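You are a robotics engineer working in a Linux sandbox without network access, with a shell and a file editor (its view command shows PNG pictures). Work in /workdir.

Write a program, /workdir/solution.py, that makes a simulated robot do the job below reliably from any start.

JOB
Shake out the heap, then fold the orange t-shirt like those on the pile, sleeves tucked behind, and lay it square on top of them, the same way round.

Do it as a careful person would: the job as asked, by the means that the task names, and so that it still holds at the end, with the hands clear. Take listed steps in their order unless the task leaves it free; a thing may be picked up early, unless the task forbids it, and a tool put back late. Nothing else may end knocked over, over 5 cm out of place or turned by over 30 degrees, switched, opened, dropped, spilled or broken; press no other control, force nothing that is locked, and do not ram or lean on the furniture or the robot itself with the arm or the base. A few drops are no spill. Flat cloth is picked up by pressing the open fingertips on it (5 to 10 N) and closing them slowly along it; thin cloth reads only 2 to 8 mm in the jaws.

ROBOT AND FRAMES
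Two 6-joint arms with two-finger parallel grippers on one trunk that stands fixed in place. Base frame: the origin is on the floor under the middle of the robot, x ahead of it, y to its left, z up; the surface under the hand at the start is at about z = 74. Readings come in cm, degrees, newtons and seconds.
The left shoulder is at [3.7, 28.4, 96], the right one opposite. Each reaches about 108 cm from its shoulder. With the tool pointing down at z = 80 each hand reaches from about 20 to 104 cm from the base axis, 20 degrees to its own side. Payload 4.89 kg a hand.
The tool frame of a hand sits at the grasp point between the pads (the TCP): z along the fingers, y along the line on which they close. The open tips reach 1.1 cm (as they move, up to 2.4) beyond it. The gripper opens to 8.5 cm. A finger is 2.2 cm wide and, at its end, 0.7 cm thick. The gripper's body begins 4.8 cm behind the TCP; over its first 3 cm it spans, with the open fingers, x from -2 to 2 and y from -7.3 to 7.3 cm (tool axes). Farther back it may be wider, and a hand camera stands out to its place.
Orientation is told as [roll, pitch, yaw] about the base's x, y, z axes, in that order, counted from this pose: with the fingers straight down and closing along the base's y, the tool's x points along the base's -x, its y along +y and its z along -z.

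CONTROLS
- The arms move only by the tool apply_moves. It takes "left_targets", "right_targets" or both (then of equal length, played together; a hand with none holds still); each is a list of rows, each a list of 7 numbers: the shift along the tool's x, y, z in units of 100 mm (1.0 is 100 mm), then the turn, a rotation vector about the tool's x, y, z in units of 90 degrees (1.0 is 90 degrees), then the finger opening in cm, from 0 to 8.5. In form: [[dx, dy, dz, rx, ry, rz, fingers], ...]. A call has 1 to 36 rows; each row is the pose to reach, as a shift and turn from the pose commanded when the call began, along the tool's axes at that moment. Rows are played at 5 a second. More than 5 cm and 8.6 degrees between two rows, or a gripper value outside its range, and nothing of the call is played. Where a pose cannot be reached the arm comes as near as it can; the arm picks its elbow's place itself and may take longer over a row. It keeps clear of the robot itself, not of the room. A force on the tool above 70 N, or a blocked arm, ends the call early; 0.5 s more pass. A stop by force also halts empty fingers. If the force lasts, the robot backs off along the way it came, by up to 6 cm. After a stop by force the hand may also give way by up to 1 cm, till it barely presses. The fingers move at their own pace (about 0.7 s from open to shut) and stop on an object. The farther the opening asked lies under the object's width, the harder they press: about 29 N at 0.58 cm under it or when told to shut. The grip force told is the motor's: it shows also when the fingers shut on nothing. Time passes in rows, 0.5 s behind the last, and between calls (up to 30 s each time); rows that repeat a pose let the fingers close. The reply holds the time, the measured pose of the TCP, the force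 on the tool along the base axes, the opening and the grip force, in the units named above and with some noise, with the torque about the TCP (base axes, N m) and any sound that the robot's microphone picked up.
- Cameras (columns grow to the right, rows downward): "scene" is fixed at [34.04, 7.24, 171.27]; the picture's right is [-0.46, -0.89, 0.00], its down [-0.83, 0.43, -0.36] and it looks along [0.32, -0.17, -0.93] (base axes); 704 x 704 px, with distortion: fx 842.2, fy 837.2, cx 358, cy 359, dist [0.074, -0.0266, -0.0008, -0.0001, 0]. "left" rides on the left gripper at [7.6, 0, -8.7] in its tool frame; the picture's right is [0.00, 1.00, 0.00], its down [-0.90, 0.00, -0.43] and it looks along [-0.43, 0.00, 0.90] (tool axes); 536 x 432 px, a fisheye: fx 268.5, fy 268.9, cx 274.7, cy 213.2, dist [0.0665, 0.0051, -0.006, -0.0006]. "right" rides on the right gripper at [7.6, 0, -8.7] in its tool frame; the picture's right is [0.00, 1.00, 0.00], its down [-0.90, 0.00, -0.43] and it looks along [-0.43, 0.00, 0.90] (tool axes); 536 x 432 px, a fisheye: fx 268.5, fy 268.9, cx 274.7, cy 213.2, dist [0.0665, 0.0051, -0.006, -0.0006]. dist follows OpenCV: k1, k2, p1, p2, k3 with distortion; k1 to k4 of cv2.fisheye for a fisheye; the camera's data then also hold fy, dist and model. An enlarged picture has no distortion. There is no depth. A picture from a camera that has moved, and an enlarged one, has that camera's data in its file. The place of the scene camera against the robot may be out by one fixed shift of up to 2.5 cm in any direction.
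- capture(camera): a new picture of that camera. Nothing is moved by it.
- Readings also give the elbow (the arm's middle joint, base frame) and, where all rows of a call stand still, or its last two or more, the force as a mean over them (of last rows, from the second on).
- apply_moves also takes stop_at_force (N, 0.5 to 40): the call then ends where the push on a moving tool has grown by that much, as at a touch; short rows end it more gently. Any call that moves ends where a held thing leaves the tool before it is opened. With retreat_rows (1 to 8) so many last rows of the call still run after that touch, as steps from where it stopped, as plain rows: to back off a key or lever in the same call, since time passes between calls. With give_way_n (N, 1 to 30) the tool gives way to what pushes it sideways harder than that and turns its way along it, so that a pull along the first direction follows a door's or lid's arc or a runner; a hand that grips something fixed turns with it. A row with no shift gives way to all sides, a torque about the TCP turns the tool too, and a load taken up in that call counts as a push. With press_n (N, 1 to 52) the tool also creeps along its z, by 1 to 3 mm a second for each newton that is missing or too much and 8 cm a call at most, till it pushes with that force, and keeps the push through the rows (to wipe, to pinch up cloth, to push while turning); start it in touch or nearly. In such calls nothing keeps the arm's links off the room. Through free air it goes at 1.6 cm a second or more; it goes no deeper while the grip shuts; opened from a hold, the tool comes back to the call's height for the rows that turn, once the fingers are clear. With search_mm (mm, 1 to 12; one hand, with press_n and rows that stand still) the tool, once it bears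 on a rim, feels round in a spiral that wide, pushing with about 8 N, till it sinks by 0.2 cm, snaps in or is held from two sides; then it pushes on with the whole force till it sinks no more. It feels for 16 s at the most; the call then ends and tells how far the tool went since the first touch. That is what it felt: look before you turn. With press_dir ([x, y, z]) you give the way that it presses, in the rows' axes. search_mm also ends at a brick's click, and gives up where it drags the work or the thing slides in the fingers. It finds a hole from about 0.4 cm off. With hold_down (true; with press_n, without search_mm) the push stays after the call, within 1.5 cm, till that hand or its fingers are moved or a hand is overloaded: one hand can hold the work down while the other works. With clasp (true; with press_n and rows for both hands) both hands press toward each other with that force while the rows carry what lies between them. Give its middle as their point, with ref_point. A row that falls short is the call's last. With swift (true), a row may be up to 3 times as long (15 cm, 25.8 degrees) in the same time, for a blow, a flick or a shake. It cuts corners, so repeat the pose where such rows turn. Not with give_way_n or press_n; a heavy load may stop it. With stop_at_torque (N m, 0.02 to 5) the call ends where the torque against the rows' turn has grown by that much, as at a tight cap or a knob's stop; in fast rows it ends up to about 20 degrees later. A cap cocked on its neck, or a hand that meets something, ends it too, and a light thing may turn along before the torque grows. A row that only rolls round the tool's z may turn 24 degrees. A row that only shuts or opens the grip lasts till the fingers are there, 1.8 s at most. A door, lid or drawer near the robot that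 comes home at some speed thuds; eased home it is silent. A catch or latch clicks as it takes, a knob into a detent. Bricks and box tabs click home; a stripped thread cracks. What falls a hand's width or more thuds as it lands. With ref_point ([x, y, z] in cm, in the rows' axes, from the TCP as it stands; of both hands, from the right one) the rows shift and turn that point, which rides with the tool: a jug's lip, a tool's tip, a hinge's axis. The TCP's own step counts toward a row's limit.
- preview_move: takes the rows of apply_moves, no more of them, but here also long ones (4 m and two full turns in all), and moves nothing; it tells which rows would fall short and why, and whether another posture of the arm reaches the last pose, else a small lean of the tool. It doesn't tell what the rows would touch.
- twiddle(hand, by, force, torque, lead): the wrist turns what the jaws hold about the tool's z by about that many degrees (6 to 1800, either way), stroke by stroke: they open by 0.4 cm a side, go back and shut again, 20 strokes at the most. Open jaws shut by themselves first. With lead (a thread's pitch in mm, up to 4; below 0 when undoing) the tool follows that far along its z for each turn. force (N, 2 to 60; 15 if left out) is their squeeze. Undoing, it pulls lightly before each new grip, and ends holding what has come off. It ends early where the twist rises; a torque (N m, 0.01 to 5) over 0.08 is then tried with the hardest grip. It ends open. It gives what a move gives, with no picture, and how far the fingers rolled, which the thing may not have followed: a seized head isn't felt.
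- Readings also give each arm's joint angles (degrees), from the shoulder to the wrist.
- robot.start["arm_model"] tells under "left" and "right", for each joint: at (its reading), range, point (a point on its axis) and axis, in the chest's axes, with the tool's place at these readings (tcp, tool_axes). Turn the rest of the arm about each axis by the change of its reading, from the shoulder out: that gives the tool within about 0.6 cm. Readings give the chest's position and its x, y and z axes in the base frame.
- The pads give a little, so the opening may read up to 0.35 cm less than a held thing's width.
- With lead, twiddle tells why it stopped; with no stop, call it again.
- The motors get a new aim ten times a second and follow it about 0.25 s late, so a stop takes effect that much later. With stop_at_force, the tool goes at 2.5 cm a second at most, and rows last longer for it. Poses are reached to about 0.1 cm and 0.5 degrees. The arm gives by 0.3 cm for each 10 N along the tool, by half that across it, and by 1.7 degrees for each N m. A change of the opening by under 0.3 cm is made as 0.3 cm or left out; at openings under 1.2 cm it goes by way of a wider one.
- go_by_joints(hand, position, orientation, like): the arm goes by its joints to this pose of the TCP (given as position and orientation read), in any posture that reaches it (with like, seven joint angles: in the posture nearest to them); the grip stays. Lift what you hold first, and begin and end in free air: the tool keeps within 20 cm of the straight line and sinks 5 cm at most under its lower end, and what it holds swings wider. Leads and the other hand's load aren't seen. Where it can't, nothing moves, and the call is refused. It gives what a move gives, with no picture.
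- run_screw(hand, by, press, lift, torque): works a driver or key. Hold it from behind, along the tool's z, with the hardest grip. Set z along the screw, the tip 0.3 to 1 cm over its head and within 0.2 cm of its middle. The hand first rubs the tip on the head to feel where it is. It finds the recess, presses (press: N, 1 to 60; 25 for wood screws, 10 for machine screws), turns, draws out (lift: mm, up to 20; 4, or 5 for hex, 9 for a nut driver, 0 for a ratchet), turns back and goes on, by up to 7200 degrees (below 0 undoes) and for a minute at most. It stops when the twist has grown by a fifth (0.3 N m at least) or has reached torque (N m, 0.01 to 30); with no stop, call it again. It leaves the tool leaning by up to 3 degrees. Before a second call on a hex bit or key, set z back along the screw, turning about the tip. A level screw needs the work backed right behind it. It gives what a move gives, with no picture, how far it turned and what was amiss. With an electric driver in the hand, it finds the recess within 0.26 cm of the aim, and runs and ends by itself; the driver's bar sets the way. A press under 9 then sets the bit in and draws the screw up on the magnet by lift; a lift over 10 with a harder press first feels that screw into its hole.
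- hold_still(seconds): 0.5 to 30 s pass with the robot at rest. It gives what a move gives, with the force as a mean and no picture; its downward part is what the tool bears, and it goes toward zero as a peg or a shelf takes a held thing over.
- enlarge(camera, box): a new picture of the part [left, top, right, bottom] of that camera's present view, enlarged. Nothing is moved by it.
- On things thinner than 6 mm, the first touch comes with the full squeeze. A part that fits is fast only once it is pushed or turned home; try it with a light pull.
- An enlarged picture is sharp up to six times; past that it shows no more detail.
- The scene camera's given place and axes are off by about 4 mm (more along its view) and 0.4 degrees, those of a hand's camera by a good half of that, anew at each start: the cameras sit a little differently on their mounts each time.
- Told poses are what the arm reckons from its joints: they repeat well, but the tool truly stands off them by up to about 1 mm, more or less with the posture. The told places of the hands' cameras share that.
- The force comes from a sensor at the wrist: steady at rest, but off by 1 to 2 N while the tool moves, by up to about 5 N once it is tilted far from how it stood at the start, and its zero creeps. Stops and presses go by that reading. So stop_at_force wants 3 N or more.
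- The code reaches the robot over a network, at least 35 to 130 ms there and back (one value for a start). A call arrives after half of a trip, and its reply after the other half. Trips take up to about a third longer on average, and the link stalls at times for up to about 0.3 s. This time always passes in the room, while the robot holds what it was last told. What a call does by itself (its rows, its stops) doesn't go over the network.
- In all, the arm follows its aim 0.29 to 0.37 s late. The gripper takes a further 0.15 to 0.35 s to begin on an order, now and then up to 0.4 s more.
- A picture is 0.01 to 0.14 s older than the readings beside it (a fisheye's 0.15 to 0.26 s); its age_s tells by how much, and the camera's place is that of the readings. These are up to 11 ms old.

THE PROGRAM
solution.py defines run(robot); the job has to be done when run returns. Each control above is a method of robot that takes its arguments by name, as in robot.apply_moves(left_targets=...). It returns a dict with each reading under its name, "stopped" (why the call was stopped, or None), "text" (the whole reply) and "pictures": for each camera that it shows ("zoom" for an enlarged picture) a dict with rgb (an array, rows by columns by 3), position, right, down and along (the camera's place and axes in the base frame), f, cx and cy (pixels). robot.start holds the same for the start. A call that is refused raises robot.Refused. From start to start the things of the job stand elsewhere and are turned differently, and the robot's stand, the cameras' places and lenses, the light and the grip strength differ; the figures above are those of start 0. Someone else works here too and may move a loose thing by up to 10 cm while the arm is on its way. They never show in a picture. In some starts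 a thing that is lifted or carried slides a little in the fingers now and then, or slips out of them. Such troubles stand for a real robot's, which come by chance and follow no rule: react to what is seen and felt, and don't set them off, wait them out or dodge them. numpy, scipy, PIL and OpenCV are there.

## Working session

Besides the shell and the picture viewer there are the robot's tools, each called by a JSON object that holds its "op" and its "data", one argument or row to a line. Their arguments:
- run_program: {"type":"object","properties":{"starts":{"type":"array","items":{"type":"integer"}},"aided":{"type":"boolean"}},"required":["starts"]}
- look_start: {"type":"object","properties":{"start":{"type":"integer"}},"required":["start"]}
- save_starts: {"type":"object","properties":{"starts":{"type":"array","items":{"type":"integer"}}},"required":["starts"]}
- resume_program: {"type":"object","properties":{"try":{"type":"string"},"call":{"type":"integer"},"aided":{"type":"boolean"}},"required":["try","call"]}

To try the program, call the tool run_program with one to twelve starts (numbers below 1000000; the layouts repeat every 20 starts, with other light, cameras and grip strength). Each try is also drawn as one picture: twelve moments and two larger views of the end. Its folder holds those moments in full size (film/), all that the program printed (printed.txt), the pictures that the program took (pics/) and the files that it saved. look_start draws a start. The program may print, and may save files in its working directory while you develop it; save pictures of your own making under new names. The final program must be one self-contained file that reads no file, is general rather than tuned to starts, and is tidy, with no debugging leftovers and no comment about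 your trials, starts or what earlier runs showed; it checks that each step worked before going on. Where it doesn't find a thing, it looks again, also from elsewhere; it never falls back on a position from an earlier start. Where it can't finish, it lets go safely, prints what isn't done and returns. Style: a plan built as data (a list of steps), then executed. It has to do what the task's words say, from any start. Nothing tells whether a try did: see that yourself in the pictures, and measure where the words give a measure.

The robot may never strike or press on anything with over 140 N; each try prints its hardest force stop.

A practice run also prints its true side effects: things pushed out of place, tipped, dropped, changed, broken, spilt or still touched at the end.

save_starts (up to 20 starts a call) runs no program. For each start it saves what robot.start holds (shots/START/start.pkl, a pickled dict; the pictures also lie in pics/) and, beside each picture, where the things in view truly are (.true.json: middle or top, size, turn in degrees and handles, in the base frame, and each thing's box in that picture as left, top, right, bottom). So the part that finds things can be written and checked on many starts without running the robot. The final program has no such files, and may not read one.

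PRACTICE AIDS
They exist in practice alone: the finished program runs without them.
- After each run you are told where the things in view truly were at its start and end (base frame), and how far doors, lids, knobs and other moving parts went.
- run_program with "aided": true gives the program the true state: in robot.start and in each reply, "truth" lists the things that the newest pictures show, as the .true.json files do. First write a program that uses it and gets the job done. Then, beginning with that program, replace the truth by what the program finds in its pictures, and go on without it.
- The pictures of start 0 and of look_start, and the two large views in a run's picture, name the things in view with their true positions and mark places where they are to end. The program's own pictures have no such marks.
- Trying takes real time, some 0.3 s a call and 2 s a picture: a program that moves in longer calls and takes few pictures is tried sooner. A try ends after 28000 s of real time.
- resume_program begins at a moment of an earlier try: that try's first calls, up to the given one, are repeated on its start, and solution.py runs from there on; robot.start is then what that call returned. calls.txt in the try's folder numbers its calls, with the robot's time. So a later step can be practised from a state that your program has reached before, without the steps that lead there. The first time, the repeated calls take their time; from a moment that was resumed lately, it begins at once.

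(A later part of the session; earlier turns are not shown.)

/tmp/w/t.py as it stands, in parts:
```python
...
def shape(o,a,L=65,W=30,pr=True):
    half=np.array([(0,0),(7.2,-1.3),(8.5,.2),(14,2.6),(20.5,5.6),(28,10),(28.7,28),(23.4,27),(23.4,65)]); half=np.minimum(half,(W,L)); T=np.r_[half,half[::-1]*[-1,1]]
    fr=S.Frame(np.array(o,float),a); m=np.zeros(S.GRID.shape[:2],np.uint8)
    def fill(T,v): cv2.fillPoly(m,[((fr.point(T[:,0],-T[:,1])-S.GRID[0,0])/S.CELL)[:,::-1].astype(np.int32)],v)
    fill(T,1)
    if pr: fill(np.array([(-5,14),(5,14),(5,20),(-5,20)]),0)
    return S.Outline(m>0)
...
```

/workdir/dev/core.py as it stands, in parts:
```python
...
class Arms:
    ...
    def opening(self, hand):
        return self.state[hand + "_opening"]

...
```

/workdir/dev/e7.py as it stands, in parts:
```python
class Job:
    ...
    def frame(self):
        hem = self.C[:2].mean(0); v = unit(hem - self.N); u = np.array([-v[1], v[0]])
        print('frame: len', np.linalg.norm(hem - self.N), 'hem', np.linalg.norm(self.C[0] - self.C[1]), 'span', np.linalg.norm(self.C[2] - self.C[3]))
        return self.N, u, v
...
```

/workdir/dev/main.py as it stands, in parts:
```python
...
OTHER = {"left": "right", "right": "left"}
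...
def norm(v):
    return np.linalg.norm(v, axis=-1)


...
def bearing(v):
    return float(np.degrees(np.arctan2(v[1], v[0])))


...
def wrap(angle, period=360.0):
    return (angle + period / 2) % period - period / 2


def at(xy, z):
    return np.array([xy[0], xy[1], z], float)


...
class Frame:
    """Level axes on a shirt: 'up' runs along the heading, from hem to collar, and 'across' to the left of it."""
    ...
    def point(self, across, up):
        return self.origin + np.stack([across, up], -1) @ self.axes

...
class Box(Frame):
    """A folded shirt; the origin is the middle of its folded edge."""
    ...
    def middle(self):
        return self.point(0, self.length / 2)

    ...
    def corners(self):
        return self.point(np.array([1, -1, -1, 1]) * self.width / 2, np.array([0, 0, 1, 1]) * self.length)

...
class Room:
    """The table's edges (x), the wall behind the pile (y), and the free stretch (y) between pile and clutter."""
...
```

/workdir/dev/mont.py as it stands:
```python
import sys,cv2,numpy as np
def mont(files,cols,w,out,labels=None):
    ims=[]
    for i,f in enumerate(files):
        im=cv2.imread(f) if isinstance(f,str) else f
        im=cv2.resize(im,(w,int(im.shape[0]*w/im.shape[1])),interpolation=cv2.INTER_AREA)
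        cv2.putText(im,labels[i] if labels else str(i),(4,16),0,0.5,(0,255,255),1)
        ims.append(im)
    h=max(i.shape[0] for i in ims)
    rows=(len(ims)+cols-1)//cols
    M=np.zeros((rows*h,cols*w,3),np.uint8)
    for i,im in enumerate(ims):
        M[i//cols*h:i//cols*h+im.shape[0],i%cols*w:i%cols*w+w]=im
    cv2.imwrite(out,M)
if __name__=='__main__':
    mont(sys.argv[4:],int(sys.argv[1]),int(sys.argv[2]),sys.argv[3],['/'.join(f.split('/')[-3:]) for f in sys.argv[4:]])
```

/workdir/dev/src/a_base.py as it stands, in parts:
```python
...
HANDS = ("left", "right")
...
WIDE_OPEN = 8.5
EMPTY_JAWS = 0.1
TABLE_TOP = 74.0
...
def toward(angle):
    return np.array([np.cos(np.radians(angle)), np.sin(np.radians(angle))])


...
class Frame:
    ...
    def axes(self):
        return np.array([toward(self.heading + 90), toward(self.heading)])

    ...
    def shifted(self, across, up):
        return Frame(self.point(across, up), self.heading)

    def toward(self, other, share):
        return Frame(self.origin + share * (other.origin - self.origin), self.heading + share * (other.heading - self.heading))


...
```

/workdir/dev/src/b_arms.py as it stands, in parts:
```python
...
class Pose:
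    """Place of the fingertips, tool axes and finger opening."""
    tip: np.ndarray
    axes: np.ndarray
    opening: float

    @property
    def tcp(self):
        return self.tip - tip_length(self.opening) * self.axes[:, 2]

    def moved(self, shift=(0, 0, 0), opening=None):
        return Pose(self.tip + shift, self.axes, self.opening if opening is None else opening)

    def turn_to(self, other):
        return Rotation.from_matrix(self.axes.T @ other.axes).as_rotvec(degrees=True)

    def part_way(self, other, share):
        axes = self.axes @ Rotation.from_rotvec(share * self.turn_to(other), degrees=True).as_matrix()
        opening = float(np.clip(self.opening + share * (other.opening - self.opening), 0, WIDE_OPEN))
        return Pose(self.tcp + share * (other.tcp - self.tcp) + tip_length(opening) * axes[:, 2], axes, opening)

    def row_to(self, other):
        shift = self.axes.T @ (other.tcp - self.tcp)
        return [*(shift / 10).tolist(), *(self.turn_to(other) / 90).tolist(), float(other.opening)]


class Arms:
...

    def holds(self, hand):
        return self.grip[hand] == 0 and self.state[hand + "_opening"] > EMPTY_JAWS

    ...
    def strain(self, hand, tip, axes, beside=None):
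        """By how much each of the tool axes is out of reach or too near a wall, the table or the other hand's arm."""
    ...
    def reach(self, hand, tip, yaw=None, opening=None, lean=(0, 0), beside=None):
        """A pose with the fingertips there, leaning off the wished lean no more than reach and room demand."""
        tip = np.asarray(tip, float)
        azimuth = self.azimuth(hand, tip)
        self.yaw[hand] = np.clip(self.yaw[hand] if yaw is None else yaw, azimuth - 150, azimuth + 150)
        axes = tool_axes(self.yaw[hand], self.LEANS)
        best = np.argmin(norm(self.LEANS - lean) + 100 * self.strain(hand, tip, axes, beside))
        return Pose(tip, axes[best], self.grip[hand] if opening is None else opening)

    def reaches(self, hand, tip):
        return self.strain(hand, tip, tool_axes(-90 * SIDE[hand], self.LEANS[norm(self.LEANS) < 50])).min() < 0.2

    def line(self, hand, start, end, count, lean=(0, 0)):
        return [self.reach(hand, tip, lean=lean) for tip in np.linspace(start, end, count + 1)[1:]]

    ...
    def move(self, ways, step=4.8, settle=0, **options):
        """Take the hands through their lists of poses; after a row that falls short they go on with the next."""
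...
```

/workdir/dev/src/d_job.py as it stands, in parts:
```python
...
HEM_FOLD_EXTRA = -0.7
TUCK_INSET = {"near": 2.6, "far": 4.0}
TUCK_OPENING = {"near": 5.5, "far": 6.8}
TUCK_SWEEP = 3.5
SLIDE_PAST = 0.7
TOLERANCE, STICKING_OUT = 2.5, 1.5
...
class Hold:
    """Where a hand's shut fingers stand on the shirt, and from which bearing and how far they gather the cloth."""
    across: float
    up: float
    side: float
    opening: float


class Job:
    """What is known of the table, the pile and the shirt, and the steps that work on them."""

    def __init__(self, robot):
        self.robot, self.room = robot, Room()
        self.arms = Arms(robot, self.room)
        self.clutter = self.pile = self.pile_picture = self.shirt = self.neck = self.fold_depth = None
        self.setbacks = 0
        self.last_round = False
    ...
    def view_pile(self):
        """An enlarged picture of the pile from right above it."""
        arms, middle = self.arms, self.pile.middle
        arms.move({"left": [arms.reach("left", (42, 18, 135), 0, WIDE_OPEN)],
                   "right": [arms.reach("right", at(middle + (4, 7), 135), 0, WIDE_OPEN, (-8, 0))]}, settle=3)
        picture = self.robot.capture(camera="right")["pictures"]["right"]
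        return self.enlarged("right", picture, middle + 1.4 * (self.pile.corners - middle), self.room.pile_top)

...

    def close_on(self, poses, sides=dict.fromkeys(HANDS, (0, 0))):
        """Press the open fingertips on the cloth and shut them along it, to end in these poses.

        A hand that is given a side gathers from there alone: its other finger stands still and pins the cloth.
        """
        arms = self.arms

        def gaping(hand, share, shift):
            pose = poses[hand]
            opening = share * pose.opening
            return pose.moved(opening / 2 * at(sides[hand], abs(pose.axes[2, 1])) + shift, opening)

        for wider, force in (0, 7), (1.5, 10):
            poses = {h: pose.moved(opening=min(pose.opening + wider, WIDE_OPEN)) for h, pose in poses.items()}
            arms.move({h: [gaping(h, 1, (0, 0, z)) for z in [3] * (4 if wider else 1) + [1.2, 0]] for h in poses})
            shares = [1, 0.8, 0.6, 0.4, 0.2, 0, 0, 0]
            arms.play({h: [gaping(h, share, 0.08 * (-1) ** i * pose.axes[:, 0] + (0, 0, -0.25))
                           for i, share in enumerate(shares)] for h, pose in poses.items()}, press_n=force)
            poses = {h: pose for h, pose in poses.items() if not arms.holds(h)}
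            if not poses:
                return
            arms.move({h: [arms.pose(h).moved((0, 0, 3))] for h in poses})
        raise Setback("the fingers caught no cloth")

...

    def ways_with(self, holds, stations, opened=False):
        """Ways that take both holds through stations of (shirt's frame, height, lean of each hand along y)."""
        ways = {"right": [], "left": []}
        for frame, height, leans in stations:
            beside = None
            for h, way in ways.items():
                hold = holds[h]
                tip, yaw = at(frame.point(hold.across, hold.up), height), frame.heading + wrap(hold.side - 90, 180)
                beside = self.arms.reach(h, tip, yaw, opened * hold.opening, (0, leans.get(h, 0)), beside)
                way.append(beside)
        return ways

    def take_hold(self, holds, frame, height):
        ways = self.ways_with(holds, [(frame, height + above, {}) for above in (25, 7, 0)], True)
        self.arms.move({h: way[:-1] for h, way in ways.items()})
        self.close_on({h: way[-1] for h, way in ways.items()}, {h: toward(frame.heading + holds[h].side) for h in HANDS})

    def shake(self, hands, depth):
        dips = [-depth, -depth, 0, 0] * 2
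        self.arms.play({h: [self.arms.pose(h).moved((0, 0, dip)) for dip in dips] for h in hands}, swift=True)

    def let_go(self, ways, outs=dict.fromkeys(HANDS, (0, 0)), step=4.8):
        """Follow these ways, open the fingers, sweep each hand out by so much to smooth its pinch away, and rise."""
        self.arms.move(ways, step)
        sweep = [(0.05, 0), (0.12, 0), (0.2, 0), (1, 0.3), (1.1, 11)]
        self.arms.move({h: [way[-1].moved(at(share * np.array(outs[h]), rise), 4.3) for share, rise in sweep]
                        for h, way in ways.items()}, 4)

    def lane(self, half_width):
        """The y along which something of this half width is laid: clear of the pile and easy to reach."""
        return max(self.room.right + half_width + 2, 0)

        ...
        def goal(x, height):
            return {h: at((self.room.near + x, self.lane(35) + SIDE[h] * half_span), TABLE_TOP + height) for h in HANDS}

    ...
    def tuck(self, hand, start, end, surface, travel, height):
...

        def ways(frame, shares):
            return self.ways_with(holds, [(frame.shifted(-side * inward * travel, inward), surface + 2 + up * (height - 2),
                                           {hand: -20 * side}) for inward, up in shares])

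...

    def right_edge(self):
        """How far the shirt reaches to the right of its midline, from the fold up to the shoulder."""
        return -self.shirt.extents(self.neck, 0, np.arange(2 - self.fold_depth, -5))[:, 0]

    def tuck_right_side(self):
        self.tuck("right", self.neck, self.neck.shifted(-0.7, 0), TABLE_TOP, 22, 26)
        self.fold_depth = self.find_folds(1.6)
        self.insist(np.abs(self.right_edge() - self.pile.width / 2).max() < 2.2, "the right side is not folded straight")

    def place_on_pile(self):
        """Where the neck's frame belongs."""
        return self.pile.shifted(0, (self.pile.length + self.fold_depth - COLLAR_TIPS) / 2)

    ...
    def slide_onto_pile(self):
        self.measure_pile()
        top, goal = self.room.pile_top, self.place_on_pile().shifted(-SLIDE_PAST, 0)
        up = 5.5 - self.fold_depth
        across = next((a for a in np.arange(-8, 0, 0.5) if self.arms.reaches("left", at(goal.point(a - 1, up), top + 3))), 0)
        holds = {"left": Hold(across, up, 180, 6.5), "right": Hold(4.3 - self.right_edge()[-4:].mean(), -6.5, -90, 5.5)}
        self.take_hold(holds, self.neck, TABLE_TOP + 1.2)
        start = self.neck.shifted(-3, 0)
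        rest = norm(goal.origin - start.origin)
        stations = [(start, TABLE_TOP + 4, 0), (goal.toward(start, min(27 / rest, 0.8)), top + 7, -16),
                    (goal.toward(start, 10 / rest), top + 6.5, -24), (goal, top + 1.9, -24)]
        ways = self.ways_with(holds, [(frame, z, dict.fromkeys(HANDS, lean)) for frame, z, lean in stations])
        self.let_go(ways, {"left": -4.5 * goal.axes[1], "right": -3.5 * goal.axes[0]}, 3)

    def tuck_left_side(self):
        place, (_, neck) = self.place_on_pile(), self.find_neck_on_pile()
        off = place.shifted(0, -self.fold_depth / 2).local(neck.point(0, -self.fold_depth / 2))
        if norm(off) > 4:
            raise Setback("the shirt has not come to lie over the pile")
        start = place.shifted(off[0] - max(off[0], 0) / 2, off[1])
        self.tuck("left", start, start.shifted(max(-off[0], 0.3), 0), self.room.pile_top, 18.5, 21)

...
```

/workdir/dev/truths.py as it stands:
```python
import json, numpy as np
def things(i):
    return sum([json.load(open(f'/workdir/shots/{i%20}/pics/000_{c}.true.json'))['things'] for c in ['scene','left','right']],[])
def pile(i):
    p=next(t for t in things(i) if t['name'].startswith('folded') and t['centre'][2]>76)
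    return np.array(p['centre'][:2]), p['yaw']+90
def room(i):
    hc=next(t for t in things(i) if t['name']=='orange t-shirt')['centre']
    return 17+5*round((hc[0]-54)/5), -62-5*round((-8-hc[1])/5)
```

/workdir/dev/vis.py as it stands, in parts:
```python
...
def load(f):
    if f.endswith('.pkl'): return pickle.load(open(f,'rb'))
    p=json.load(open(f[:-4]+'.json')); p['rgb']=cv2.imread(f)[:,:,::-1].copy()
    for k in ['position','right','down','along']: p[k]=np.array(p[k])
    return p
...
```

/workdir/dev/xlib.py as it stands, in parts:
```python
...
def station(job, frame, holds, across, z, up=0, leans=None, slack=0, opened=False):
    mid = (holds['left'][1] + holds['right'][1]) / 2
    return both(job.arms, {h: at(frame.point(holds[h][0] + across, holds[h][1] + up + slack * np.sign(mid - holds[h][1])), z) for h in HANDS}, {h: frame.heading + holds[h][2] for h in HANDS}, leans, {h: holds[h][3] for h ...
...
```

```bash
cd /workdir; grep -v '^ *$' runs/023_*/printed.txt | cut -c1-220 | tail -n +17| head -60; python3 /tmp/w/fin.py 4 450 /tmp/w/a.png "runs/023_*/look*.pkl"
```

```text
FOLDS depth 35.4 [70.2  2.5] 0.1 edges [[-15.0, -15.5, -15.3, -15.5, -15.6, -15.6, -15.3, -15.6], [22.9, 22.6, 22.6, 26.6, 27.1, 29.4, 24.4, 17.4]]
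STEP bring the folded side over the pile call 17 t 188.7
   #18 rows 3 t 190.7 +2.0 real 1 L [41.8, 18.0, 144.0] [0, -8, 0] o8.52 F[0.9, -0.3, 0.0] R [41.9, -18.0, 144.0] [0, -8, 0] o8.52 F[0.2, 0.1, -0.6]  
   #21 rows 10 t 193.9 +3.2 real 1 L [42.0, 18.0, 136.1] [0, 0, 0] o8.52 F[-0.1, 0.2, -0.1] R [57.2, -44.0, 136.1] [0, 4, 0] o8.52 F[-0.2, -0.1, 0.4]  
PILE [ 53.45 -51.18] Box(origin=array([ 35.81758644, -47.94227985]), heading=np.float64(-10.389796198076777), width=np.float64(27.961811150196198), length=np.float64(35.85934478731395)) Room(near=27.75, far=107.5, wall=n
   #24 rows 15 t 198.2 +4.3 real 2 L [40.0, -5.6, 84.0] [0, 0, -90] o6.67 F[0.4, 0.0, 0.0] R [63.8, -8.8, 84.0] [0, 0, 0] o5.45 F[0.1, 0.1, -0.3]  
   #25 rows 4 t 199.9 +1.7 real 5 L [36.9, -5.6, 77.0] [0, 0, -90] o6.67 F[0.4, 0.0, 0.7] R [63.8, -11.5, 77.2] [0, 0, 0] o5.47 F[-0.1, -0.2, 1.0]  
   #26 rows 8 t 202.3 +2.4 real 20 L [40.2, -5.6, 77.2] [0, 0, -90] o0.67 F[-2.2, 0.3, 7.4] R [63.7, -8.7, 77.2] [0, 0, 0] o0.67 F[-1.0, -1.6, 7.6] {'press_n': 7} 
   #27 rows 22 t 207.5 +5.2 real 46 L [38.8, -56.0, 81.4] [17, -37, -106] o0.65 F[1.3, 2.5, 0.5] R [61.9, -63.8, 81.8] [-24, -4, -9] o0.43 F[-0.1, 2.0, 1.6]  
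   #28 rows 7 t 209.7 +2.2 real 17 L [34.1, -55.1, 92.2] [18, -38, -107] o4.32 F[1.0, 1.1, -2.5] R [61.0, -67.7, 92.7] [-24, -4, -9] o4.37 F[-0.3, 0.1, 0.5]  
STEP tuck the left side and sleeve behind and lay the shirt down call 28 t 209.7
   #29 rows 21 t 214.6 +4.9 real 4 L [41.5, 18.0, 136.2] [0, 0, 0] o8.28 F[-0.5, -0.2, 0.1] R [57.4, -44.0, 136.0] [0, 4, 0] o8.28 F[-0.5, 0.1, 0.2]  
LOOK 3 final call 31 area 1201.25 ([[63.1, -31.6, 74.1], [62.6, -58.7, 78.7], [59.9, -46.8, 78.0], [61.3, -22.2, 74.9]], [70.5, -53.3, 78.1], 0.39, 82.2)
ONPILE neck [0.82 0.1 ] mid [0.42 0.1 ] turn 1.3 over 7.0
   #32 rows 18 t 219.5 +4.9 real 3 L [41.1, -37.1, 87.7] [0, 0, -10] o5.47 F[-0.2, 0.1, 0.4] R [63.7, -42.5, 87.4] [0, 0, -10] o6.79 F[-0.3, 0.4, 0.4]  
   #33 rows 4 t 221.9 +2.4 real 10 L [41.3, -34.4, 80.6] [0, 0, -10] o5.47 F[0.1, 0.3, 0.0] R [64.2, -39.4, 80.3] [0, 0, -10] o6.79 F[-0.1, 0.4, 0.6]  
   #34 rows 8 t 224.8 +2.9 real 27 L [41.0, -37.0, 80.7] [0, 0, -10] o0.17 F[0.2, 3.5, 7.7] R [63.7, -42.6, 80.8] [0, 0, -11] o0.60 F[-0.6, 3.2, 6.9] {'press_n': 7} 
   #35 rows 10 t 228.5 +3.7 real 26 L [38.1, -54.0, 100.4] [-39, -14, -6] o0.07 F[1.1, 0.5, -2.6] R [61.3, -60.6, 101.0] [-12, -2, -10] o0.36 F[-0.4, 0.2, -0.5]  
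Could not tuck the left side and sleeve behind and lay the shirt down: the shirt slipped out of the fingers
   #36 rows 22 t 231.3 +2.8 real 23 L [53.7, -22.1, 122.7] [-13, -11, -10] o0.00 F[0.9, -0.3, -1.2] R [72.9, -41.6, 122.8] [0, 0, -10] o0.36 F[-0.8, -0.5, -1.1]  stopped in row 11 (left hand): the held thing left the too
While letting go: stopped in row 11 (left hand): the held thing left the tool; the commanded pose is now the measured one
   #37 rows 3 t 232.7 +1.4 real 8 L [53.7, -22.2, 122.5] [-13, -11, -10] o4.44 F[0.9, -0.3, -0.8]  
   #38 rows 12 t 236.0 +3.3 real 21 L [50.0, 30.1, 132.0] [0, 0, -10] o4.44 F[0.1, -0.1, -0.3]  
   #39 rows 3 t 237.9 +1.9 real 26 R [73.0, -41.6, 122.6] [0, 0, -10] o4.49 F[-0.1, 0.2, 0.6]  
   #40 rows 7 t 240.1 +2.2 real 26 R [50.0, -29.9, 132.1] [0, 0, -10] o4.49 F[0.1, 0.1, -0.3]  
   #41 rows 2 t 241.4 +1.3 real 5 L [50.0, 30.0, 132.1] [0, 0, -10] o4.44 F[0.1, 0.3, -0.2]  
   #42 rows 2 t 242.6 +1.2 real 1 R [49.9, -30.0, 132.2] [0, 0, -10] o4.49 F[-0.7, 0.7, 0.7]  
Not done: tuck the left side and sleeve behind and lay the shirt down; see that it lies square on the pile
..........
```

View /tmp/w/a.png

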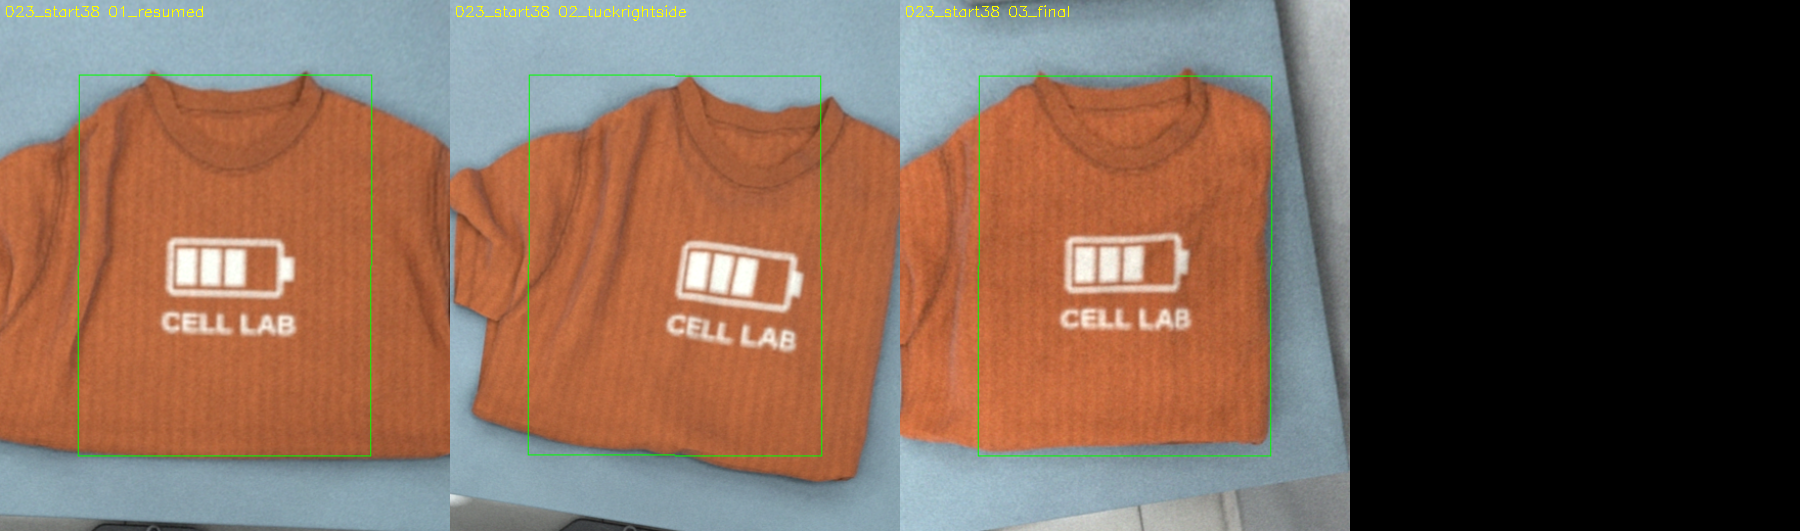

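```bash
cd /workdir; grep -ho ' o0\.[01][0-9] ' runs/01[37]_*/printed.txt runs/005*/printed.txt | sort | uniq -c | tr '\n' ' '; python3 - <<'EOF'
p='dev/src/d_job.py'; s=open(p).read()
def rep(a,b,n=1):
    global s
    assert s.count(a)>=1,a
    s=s.replace(a,b) if n==0 else s.replace(a,b,n)
rep('{"near": 2.6, "far": 4.0}','{"near": 3.4, "far": 4.7}')
rep('SLIDE_PAST = 0.7','SLIDE_PAST = 2.0')
rep('''        start = place.shifted(off[0] - max(off[0], 0) / 2, off[1])
''','''        start = place.shifted(min(off[0], -1.2), off[1])
''')
rep("self.neck.shifted(-0.7, 0), TABLE_TOP","self.neck.shifted(-1, 0), TABLE_TOP")
rep("def close_on(self, poses, sides=dict.fromkeys(HANDS, (0, 0))):","def close_on(self, poses, sides=dict.fromkeys(HANDS, (0, 0)), thickness=ONE_LAYER):")
rep("for wider, force in (0, 7), (1.5, 10):","for wider, force, enough in (0, 7, thickness), (1.5, 10, ONE_LAYER):")
rep("if not arms.holds(h)}\n            if not poses","if not arms.holds(h, enough)}\n            if not poses")
rep("""        self.close_on({h: way[-1] for h, way in ways.items()}, {h: toward(frame.heading + holds[h].side) for h in HANDS})""",
"""        sides = {h: toward(frame.heading + hold.side) for h, hold in holds.items()}
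        self.close_on({h: way[-1] for h, way in ways.items()}, sides, SEVERAL_LAYERS)""")
open(p,'w').write(s)
p='dev/src/a_base.py'; s=open(p).read()
rep('EMPTY_JAWS = 0.1','EMPTY_JAWS, ONE_LAYER, SEVERAL_LAYERS = 0.04, 0.1, 0.3')
open(p,'w').write(s)
p='dev/src/b_arms.py'; s=open(p).read()
rep('''    def holds(self, hand):
        return self.grip[hand] == 0 and self.state[hand + "_opening"] > EMPTY_JAWS''','''    def holds(self, hand, thickness=EMPTY_JAWS):
        return self.grip[hand] == 0 and self.state[hand + "_opening"] > thickness''')
open(p,'w').write(s)
p='/tmp/w/t.py'; s=open(p).read()
rep("S.Job.check_stack=S.Job.find_on_pile=lambda self:self.view_pile()","""def onpile(self):
    self.view_pile(); f=self.place_on_pile().shifted(-1,0); return shape(f.origin+1.3*f.axes[1]*0,f.heading,36.3,14)
S.Job.find_on_pile=onpile
_feel=S.Job.feel_pile_top
def feel(self): _feel(self); self.room.pile_top=77.9
S.Job.feel_pile_top=feel""")
open(p,'w').write(s)
EOF
cat > dev/var.py <<'EOF'

STRICT = False
LAST_ROUND_AFTER_S = 200
def configure(robot): pass
EOF
sh dev/build.sh; bash /tmp/w/fk.sh 0 19 16 4 2 3
```

```text
     45  o0.00        1  o0.15        7  o0.16        3  o0.17        3  o0.19  == 0
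   #104 rows 7 t 239.6 +2.1 real 0 L [31.5, -55.0, 92.6] [5, -36, -92] o4.30  R [61.6, -60.2, 92.7] [-28, 0, 0] o4.30    !! WALL r6 right body -2.3 !! ARMS r6 w2-upper 1.9
   #105 rows 21 t 244.5 +4.9 real 0 L [42.0, 18.0, 136.0] [0, 0, 0] o8.50  R [54.4, -39.3, 136.0] [0, 8, 0] o8.50    !! ARMS r0 w2-upper 1.6 !! WALL r0 right body -1.3
The shirt lies folded on the pile.
== 19
   #104 rows 7 t 242.0 +2.1 real 0 L [25.1, -61.3, 92.3] [0, -48, -90] o4.30  R [55.0, -74.4, 92.8] [-24, 0, 0] o4.30    !! ARMS r6 w2-upper -2.4 !! WALL r6 right body -2.0
   #105 rows 23 t 247.3 +5.3 real 0 L [42.0, 18.0, 136.0] [0, 0, 0] o8.50  R [47.8, -53.4, 136.0] [0, 8, 0] o8.50    !! ARMS r0 w2-upper -3.8 !! WALL r0 right body -1.1
   #110 rows 10 t 258.5 +2.7 real 0 L [28.9, -67.3, 99.8] [-68, -6, 4] o0.70  R [54.2, -70.0, 101.1] [-20, 0, 0] o0.70    !! IK left r9 [ 29. -67. 100.] err 26.6 q [ 68.  88.   2. 155.  76.  78.] !! ARMS r9 w2-sh 0.9
   #111 rows 9 t 261.0 +2.5 real 0 L [28.7, -48.9, 82.0] [-24, 12, -3] o0.70  R [53.2, -51.2, 82.3] [0, 0, 0] o0.70    !! IK left r0 [ 29. -66.  98.] err 8.2 q [ 67.  96.   2. 149.  72.  79.]
The shirt lies folded on the pile.
== 16
   #104 rows 7 t 241.6 +2.1 real 0 L [24.9, -60.8, 92.3] [7, -48, -99] o4.30  R [53.7, -73.9, 92.8] [-24, -2, -5] o4.30    !! ARMS r5 w2-sh -2.7 !! WALL r6 right body -1.6
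   #105 rows 23 t 246.9 +5.3 real 0 L [42.0, 18.0, 136.0] [0, 0, 0] o8.50  R [48.1, -51.9, 136.0] [0, 8, 0] o8.50    !! ARMS r0 w2-upper -3.9 !! WALL r0 right body -0.6
   #110 rows 11 t 258.3 +2.9 real 0 L [28.6, -64.2, 99.6] [-72, -3, -4] o0.70  R [53.2, -69.7, 101.2] [-16, -2, -6] o0.70    !! IK left r8 [ 29. -64. 100.] err 10.4 q [ 65.  88.   2. 159.  63.  78.]
The shirt lies folded on the pile.
== 4
   #104 rows 7 t 242.0 +2.1 real 0 L [32.1, -59.0, 92.3] [15, -43, -101] o4.30  R [61.5, -70.0, 92.8] [-24, -2, -5] o4.30    !! ARMS r6 w2-upper 0.8
   #105 rows 22 t 247.1 +5.1 real 0 L [42.0, 18.0, 136.0] [0, 0, 0] o8.50  R [55.7, -48.1, 136.0] [0, 8, 0] o8.50    !! ARMS r0 w2-upper -0.3
The shirt lies folded on the pile.
== 2
   #104 rows 7 t 238.0 +2.1 real 0 L [21.3, -51.1, 92.4] [-9, -41, -94] o4.30  R [50.0, -60.0, 92.8] [-24, -3, -6] o4.30    !! ARMS r4 w2-sh -1.7
   #105 rows 21 t 242.9 +4.9 real 0 L [42.0, 18.0, 136.0] [0, 0, 0] o8.50  R [44.7, -37.8, 136.0] [0, 8, 0] o8.50    !! ARMS r0 w2-upper 1.7
   #110 rows 10 t 253.5 +2.7 real 0 L [25.3, -50.8, 100.9] [-33, 4, -8] o0.70  R [49.4, -55.7, 101.2] [-15, -6, -6] o0.70    !! ARMS r5 w2-w2 1.5
   #111 rows 10 t 256.2 +2.7 real 0 L [27.0, -31.6, 82.0] [-22, 13, -10] o0.70  R [51.0, -36.7, 82.3] [0, 0, -7] o0.70    !! ARMS r2 w3-w2 0.6
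The shirt lies folded on the pile.
== 3
The shirt lies folded on the pile.
```

```bash
cd /workdir; python3 - <<'EOF'
p='dev/src/d_job.py'; s=open(p).read()
def rep(a,b,n=1):
    global s
    assert s.count(a)>=1,a
    s=s.replace(a,b) if n==0 else s.replace(a,b,n)
def cut(a,b,new):
    global s
    i=s.index(a); j=s.index(b,i); s=s[:i]+new+s[j:]
cut('    def ways_with(self','    def take_hold','''    def station(self, holds, frame, height, leans={}, beyond=0.0, most_lag=0):
        """Both hands' poses at their holds, or so far beyond them, with the shirt's frame there.

        As far as its reach demands, the left hand lags behind by swinging round the right one.
        """
        def pose(hand, point, beside=None):
            yaw = frame.heading + wrap(holds[hand].side - 90, 180)
            return self.arms.reach(hand, at(point, height), yaw, 0.0, (0, leans.get(hand, 0)), beside)

        left, right = (frame.point(holds[h].across, holds[h].up) + beyond * holds[h].out(frame) for h in HANDS)
        leader = pose("right", right)
        points = (right + norm(left - right) * toward(bearing(left - right) - lag) for lag in range(0, most_lag + 1, 2))
        return {"left": min((pose("left", point, leader) for point in points), key=lambda option: option.strain),
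                "right": leader}

''')
cut('    def take_hold','    def shake(self','''    def take_hold(self, holds, frame, height):
        """Pinch both holds through all their layers."""
        ways = as_ways([self.station(holds, frame, height + above) for above in (25, 7, 0)])
        ways = {h: [pose.moved(opening=holds[h].opening) for pose in way] for h, way in ways.items()}
        self.arms.move({h: way[:-1] for h, way in ways.items()})
        self.close_on({h: way[-1] for h, way in ways.items()}, {h: holds[h].out(frame) for h in HANDS}, SEVERAL_LAYERS)

    def lay_down(self, holds, stations, frame, height, leans):
        """Take the holds through these stations to their places in the frame, and let go there."""
        outs = {h: SWEEP * holds[h].out(frame) for h in HANDS}
        swept = self.station(holds, frame, height, leans, SWEEP)
        self.let_go(as_ways(stations + [{h: swept[h].moved(at(-outs[h], 0)) for h in HANDS}]), outs, 3.3)

''')
rep('''    opening: float


class Job''','''    opening: float

    def out(self, frame):
        return toward(frame.heading + self.side)


def as_ways(stations):
    return {h: [station[h] for station in stations] for h in HANDS}


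class Job''')
rep('TUCK_SWEEP = 3.5','SWEEP = 3.8')
cut('        sweep = [(0.05, 0)','    def lane','''        sweeps = {h: [way[-1].moved(at(share * np.array(outs[h]), 0.3 * share), 4.3) for share in (0.05, 0.12, 0.2, 1)]
                  for h, way in ways.items()}
        self.arms.move({h: way + [way[-1].moved((0, 0, 4) - 7 * way[-1].axes[:, 2])] for h, way in sweeps.items()}, 4)

''')
cut('''
        def ways(frame, shares):''','    def right_edge','''        leans = {hand: -20 * side}

        def stations(frame, shares):
            return [self.station(holds, frame.shifted(-side * inward * travel, inward), surface + 2 + up * (height - 2),
                                 leans, most_lag=24) for inward, up in shares]

        self.arms.move(as_ways(stations(start, [(0.3, 0.34), (0.65, 0.67), (1, 1)])), 4, settle=2)
        self.lay_down(holds, stations(end, [(1, 0.88), (0.65, 0.56), (0.3, 0.25)]), end, surface + 2, leans)

''')
cut('''        up = 5.5 - self.fold_depth''','    def tuck_left_side','''        leans = dict.fromkeys(HANDS, -24)
        shoulder = Hold(4.3 - self.right_edge()[-4:].mean(), -6.5, -90, 5.5)
        options = [{"left": Hold(across, 5.5 - self.fold_depth, 180, 6.5), "right": shoulder} for across in np.arange(-8, 2)]
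        holds = min(options, key=lambda holds: self.station(holds, goal, top + 1.9, leans, SWEEP)["left"].strain)
        self.take_hold(holds, self.neck, TABLE_TOP + 1.2)
        start = self.neck.shifted(-3, 0)
        distance = norm(goal.origin - start.origin)
        stations = [self.station(holds, start, TABLE_TOP + 4)]
        stations += [self.station(holds, goal.toward(start, min(rest / distance, 0.8)), top + 6.7, leans, most_lag=8)
                     for rest in (27, 18, 10)]
        self.lay_down(holds, stations, goal, top + 1.9, leans)

''')
open(p,'w').write(s)
p='dev/src/b_arms.py'; s=open(p).read()
cut('    def reaches(self','    def line(self','')
rep('''    """Place of the fingertips, tool axes and finger opening."""''','''    """Place of the fingertips, tool axes, finger opening, and how far the arm falls short of it."""''')
rep('''    opening: float

''','''    opening: float
    strain: float = 0.0

''')
rep('''        best = np.argmin(norm(self.LEANS - lean) + 100 * self.strain(hand, tip, axes, beside))
        return Pose(tip, axes[best], self.grip[hand] if opening is None else opening)''','''        strains = self.strain(hand, tip, axes, beside)
        best = np.argmin(norm(self.LEANS - lean) + 100 * strains)
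        return Pose(tip, axes[best], self.grip[hand] if opening is None else opening, max(strains[best] - 0.2, 0))''')
open(p,'w').write(s)
EOF
sh dev/build.sh; time bash /tmp/w/fk.sh 0 19 16 4 2 3 7 9 13 14 12 5
```

```text
== 0
   #104 rows 7 t 239.4 +2.1 real 0 L [32.2, -51.5, 91.9] [4, -32, -91] o4.30  R [61.6, -54.8, 90.7] [-44, 0, 0] o4.30    !! WALL r3 right fing 0.3
The shirt lies folded on the pile.
== 19
   #103 rows 23 t 239.7 +5.3 real 0 L [30.3, -61.7, 81.4] [-11, -48, -85] o0.70  R [55.0, -69.7, 81.5] [-44, 0, 0] o0.70    !! IK left r22 [ 30. -62.  81.] err 2.9 q [ 64.  94.   2. 136.  64. -16.]
   #104 rows 7 t 241.8 +2.1 real 0 L [27.3, -56.6, 90.2] [-11, -48, -85] o4.30  R [55.0, -68.8, 90.7] [-44, 0, 0] o4.30    !! IK left r0 [ 30. -62.  81.] err 4.4 q [ 64.  95.   2. 136.  64. -16.]
The shirt lies folded on the pile.
== 16
   #103 rows 23 t 239.3 +5.3 real 0 L [30.4, -59.7, 81.3] [-9, -49, -92] o0.70  R [54.0, -69.4, 81.5] [-44, -8, -3] o0.70    !! ARMS r22 w3-w2 1.1
   #104 rows 7 t 241.4 +2.1 real 0 L [27.9, -54.3, 90.1] [-9, -49, -92] o4.30  R [53.2, -68.4, 90.7] [-44, -8, -3] o4.30    !! ARMS r0 w3-w2 1.4
The shirt lies folded on the pile.
== 4
   #103 rows 21 t 239.3 +4.9 real 0 L [36.8, -61.1, 81.4] [16, -47, -102] o0.70  R [61.9, -65.4, 81.5] [-44, -3, -4] o0.70    !! IK left r20 [ 37. -61.  81.] err 10.2 q [ 63.  94.   2. 142.  77. -26.]
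   #104 rows 7 t 241.4 +2.1 real 0 L [32.2, -55.8, 90.2] [16, -47, -102] o4.30  R [61.5, -64.4, 90.7] [-44, -3, -4] o4.30    !! IK left r0 [ 37. -61.  81.] err 13.0 q [ 63.  92.   4. 144.  77. -26.]
The shirt lies folded on the pile.
== 2
   #103 rows 21 t 235.1 +4.9 real 0 L [26.4, -51.3, 81.3] [-14, -49, -91] o0.70  R [50.4, -55.4, 81.5] [-44, -8, -4] o0.70    !! ARMS r20 w3-w2 -2.5
   #104 rows 7 t 237.2 +2.1 real 0 L [24.3, -45.9, 89.9] [-14, -49, -91] o4.30  R [49.5, -54.5, 90.7] [-44, -8, -4] o4.30    !! ARMS r0 w3-w2 -2.2
   #105 rows 20 t 241.9 +4.7 real 0 L [42.0, 18.0, 136.0] [0, 0, 0] o8.50  R [44.7, -37.8, 136.0] [0, 8, 0] o8.50    !! ARMS r0 w3-w2 2.0
   #111 rows 10 t 255.4 +2.7 real 0 L [26.5, -31.6, 82.1] [-20, 2, -7] o0.70  R [51.0, -36.7, 82.3] [0, 0, -7] o0.70    !! ARMS r1 w3-w2 1.5
The shirt lies folded on the pile.
== 3
   #103 rows 19 t 235.7 +4.5 real 0 L [44.1, -50.0, 81.9] [-1, -28, -89] o0.70  R [69.1, -50.1, 81.5] [-44, 1, 1] o0.70    !! ARMS r18 w3-fore 0.6
   #104 rows 7 t 237.8 +2.1 real 0 L [40.3, -46.9, 92.2] [-1, -28, -89] o4.30  R [69.2, -49.2, 90.7] [-44, 1, 1] o4.30    !! ARMS r0 w3-fore 0.8
The shirt lies folded on the pile.
== 7
   #103 rows 20 t 237.1 +4.7 real 0 L [27.2, -57.1, 81.4] [-15, -45, -89] o0.70  R [51.4, -60.2, 81.5] [-44, -3, -4] o0.70    !! ARMS r19 w3-w2 -0.6
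   #104 rows 7 t 239.2 +2.1 real 0 L [25.1, -52.1, 90.4] [-15, -45, -89] o4.30  R [51.1, -59.3, 90.7] [-44, -3, -4] o4.30    !! ARMS r0 w3-w2 -0.3 !! WALL r3 right fing 0.8
   #107 rows 18 t 248.4 +4.3 real 0 L [27.2, -38.4, 87.3] [-27, 21, -10] o5.50  R [51.2, -42.7, 87.3] [0, 0, -5] o6.80    !! ARMS r15 w3-w2 1.6
   #110 rows 11 t 255.1 +2.9 real 0 L [26.2, -56.2, 100.7] [-41, 8, -8] o0.70  R [50.6, -60.5, 101.2] [-16, -1, -5] o0.70    !! WALL r8 right body 0.9
The shirt lies folded on the pile.
== 9
   #103 rows 20 t 237.1 +4.7 real 0 L [27.6, -55.4, 81.5] [-18, -40, -86] o0.70  R [51.9, -57.2, 81.5] [-44, -1, -1] o0.70    !! ARMS r19 w2-w2 -0.3
   #104 rows 7 t 239.2 +2.1 real 0 L [25.5, -51.0, 90.8] [-18, -40, -86] o4.30  R [51.8, -56.3, 90.7] [-44, -1, -1] o4.30    !! ARMS r0 w3-w2 -0.1
   #105 rows 21 t 244.1 +4.9 real 0 L [42.0, 18.0, 136.0] [0, 0, 0] o8.50  R [45.1, -40.4, 136.0] [0, 8, 0] o8.50    !! ARMS r0 w3-w2 1.1
   #110 rows 11 t 255.1 +2.9 real 0 L [26.3, -54.6, 100.8] [-36, 6, -4] o0.70  R [51.0, -57.4, 101.1] [-20, -1, -2] o0.70    !! ARMS r4 w3-w2 1.9
The shirt lies folded on the pile.
== 13
   #103 rows 20 t 237.5 +4.7 real 0 L [27.8, -52.2, 81.5] [-18, -40, -84] o0.70  R [52.2, -53.5, 81.5] [-44, -1, -1] o0.70    !! ARMS r19 w3-w2 -1.2
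   #104 rows 7 t 239.6 +2.1 real 0 L [25.8, -47.8, 90.8] [-18, -40, -84] o4.30  R [52.1, -52.6, 90.7] [-44, -1, -1] o4.30    !! ARMS r0 w3-w2 -0.9
   #105 rows 20 t 244.3 +4.7 real 0 L [42.0, 18.0, 136.0] [0, 0, 0] o8.50  R [45.2, -36.9, 136.0] [0, 8, 0] o8.50    !! ARMS r0 w3-w2 1.0
   #107 rows 18 t 248.6 +4.3 real 0 L [26.3, -33.5, 87.4] [-25, 19, -5] o5.50  R [50.6, -36.0, 87.3] [0, 0, -1] o6.80    !! ARMS r15 w3-w2 1.4
   #111 rows 10 t 258.0 +2.7 real 0 L [26.0, -32.2, 82.0] [-24, 7, -3] o0.70  R [50.6, -34.9, 82.3] [0, 0, -1] o0.70    !! ARMS r1 w3-w2 1.6
The shirt lies folded on the pile.
== 14
   #103 rows 19 t 236.9 +4.5 real 0 L [28.6, -51.3, 81.7] [-14, -36, -86] o0.70  R [53.1, -52.0, 81.5] [-44, 0, 0] o0.70    !! ARMS r18 w2-w2 1.0
   #104 rows 7 t 239.0 +2.1 real 0 L [26.1, -47.4, 91.3] [-14, -36, -86] o4.30  R [53.1, -51.1, 90.7] [-44, 0, 0] o4.30    !! ARMS r0 w2-w2 1.3
The shirt lies folded on the pile.
== 12
The shirt lies folded on the pile.
== 5
The shirt lies folded on the pile.
real	1m6.309s
user	2m10.031s
sys	0m1.076s
```

```bash
cat > /tmp/w/r3.py <<'EOF'
import sys; sys.path.insert(0,'/workdir/dev')
import os; os.system('cat /workdir/dev/src/[a-d]_*.py > /workdir/dev/main.py')
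from main import *
import truths, pickle
class R: pass
def lean(p): return np.degrees(np.arcsin(p.axes[:2,2])).round().astype(int).tolist()
def mkjob(i):
    c,h=truths.pile(i); f=Frame(c,h); r=R(); r.start=pickle.load(open(f'/workdir/shots/{i}/start.pkl','rb'))
    near,wall=truths.room(i); b=Box(f.point(0,-18),h,28,36)
    j=Job(r); j.room.__dict__.update(Room(near,near+80,b.corners[:,1].min()-2.5,b.corners[:,1].max()+2,60,77.9).__dict__); j.pile=b; j.fold_depth=35.5
    return j,wall
if __name__=='__main__':
  for i in range(20):
    j,wall=mkjob(i); f=j.place_on_pile().shifted(-1.2,0); out=[]
    for nh in HANDS:
        holds={nh:Hold(10.6,-32.2,90,5.5),OTHER[nh]:Hold(9.3,-8.7,90,6.8)}
        a=j.station(holds,f,78.7); b=j.station(holds,f.shifted(-18.5,1),99)
        out+=['|',nh,*[lean(a[h]) for h in HANDS],round(sum(p.strain for p in a.values()),1),'top',*[lean(b[h]) for h in HANDS],round(sum(p.strain for p in b.values()),1)]
    print(i,j.pile.middle.round(),'gap %.0f'%(j.pile.corners[:,1].min()-wall),*out)
EOF
python3 /tmp/w/r3.py
```

```text
0 [ 50. -46.] gap 2 | left [0, 0] [0, 0] 0 top [11, -36] [12, -20] 0 | right [8, -12] [-4, 0] 0 top [25, -58] [0, -12] 1.2
1 [ 46. -46.] gap 5 | left [0, 0] [0, 0] 0 top [0, -32] [0, -20] 0 | right [4, -12] [-8, 0] 0 top [26, -55] [0, 0] 0
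2 [ 41. -44.] gap 7 | left [-12, -20] [0, 0] 0 top [-4, -32] [0, -20] 0 | right [-8, -8] [-16, -4] 0 top [18, -47] [-4, 0] 0
3 [ 58. -40.] gap 7 | left [0, 0] [0, 0] 0 top [8, -32] [0, -28] 0 | right [8, -12] [0, 0] 0 top [29, -54] [0, -20] 0.3
4 [ 52. -54.] gap 8 | left [4, -4] [0, 0] 0 top [10, -55] [0, -20] 0 | right [15, -35] [0, 0] 0 top [25, -58] [0, 0] 10.4
5 [ 48. -45.] gap 4 | left [0, -8] [0, 0] 0 top [11, -40] [0, -8] 0 | right [0, -4] [-12, 0] 0 top [21, -46] [0, -8] 0
6 [ 46. -45.] gap 7 | left [0, -4] [0, 0] 0 top [4, -44] [12, -20] 0 | right [0, -8] [-8, -8] 0 top [17, -50] [0, -4] 0
7 [ 41. -49.] gap 3 | left [-16, -24] [0, 0] 0 top [-7, -40] [0, -20] 0 | right [-4, -16] [-20, 0] 0 top [22, -59] [0, 0] 0.7
8 [ 42. -44.] gap 13 | left [-4, -8] [0, 0] 0 top [-4, -32] [0, -20] 0 | right [-4, -8] [-12, -8] 0 top [18, -47] [-4, 0] 0
9 [ 41. -47.] gap 6 | left [-15, -28] [0, 0] 0 top [-4, -36] [0, -20] 0 | right [-4, -12] [-20, -4] 0 top [17, -50] [-4, -12] 0
10 [ 44. -40.] gap 7 | left [0, 0] [0, 0] 0 top [0, -32] [0, -24] 0 | right [-4, 0] [-12, -4] 0 top [18, -39] [0, -12] 0
11 [ 45. -45.] gap 8 | left [0, -12] [0, 0] 0 top [0, -36] [0, -20] 0 | right [0, -8] [-12, -8] 0 top [21, -46] [0, -12] 0
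12 [ 46. -52.] gap 4 | left [-4, -8] [0, 0] 0 top [-7, -48] [0, -12] 0 | right [8, -24] [-12, 0] 0 top [22, -59] [0, 0] 5.5
13 [ 41. -43.] gap 4 | left [-12, -24] [0, 0] 0 top [-3, -56] [12, -20] 0 | right [-4, -4] [-20, 0] 0 top [14, -47] [-8, -12] 0
14 [ 42. -42.] gap 5 | left [-8, -20] [0, 0] 0 top [0, -36] [0, -24] 0 | right [-4, -4] [-16, -4] 0 top [14, -43] [-4, -12] 0
15 [ 49. -46.] gap 6 | left [0, 0] [0, 0] 0 top [0, -36] [0, -24] 0 | right [8, -12] [-4, 0] 0 top [25, -58] [0, 0] 0.8
16 [ 44. -58.] gap 3 | left [-8, -24] [0, 0] 0 top [0, -72] [0, -16] 0.8 | right [15, -35] [-12, 4] 0 top [22, -59] [0, 0] 10.8
17 [ 53. -43.] gap 4 | left [0, 0] [0, 0] 0 top [0, -36] [0, -28] 0 | right [8, -12] [0, 0] 0 top [29, -54] [8, -8] 0.8
18 [ 53. -52.] gap 9 | left [0, 0] [0, 0] 0 top [11, -48] [0, -16] 0 | right [19, -31] [0, 0] 0 top [25, -58] [0, 0] 8.7
19 [ 44. -60.] gap 3 | left [-12, -28] [0, 0] 0 top [6, -67] [0, -16] 3.6 | right [15, -35] [-12, 8] 0 top [22, -59] [0, -12] 11.6
```

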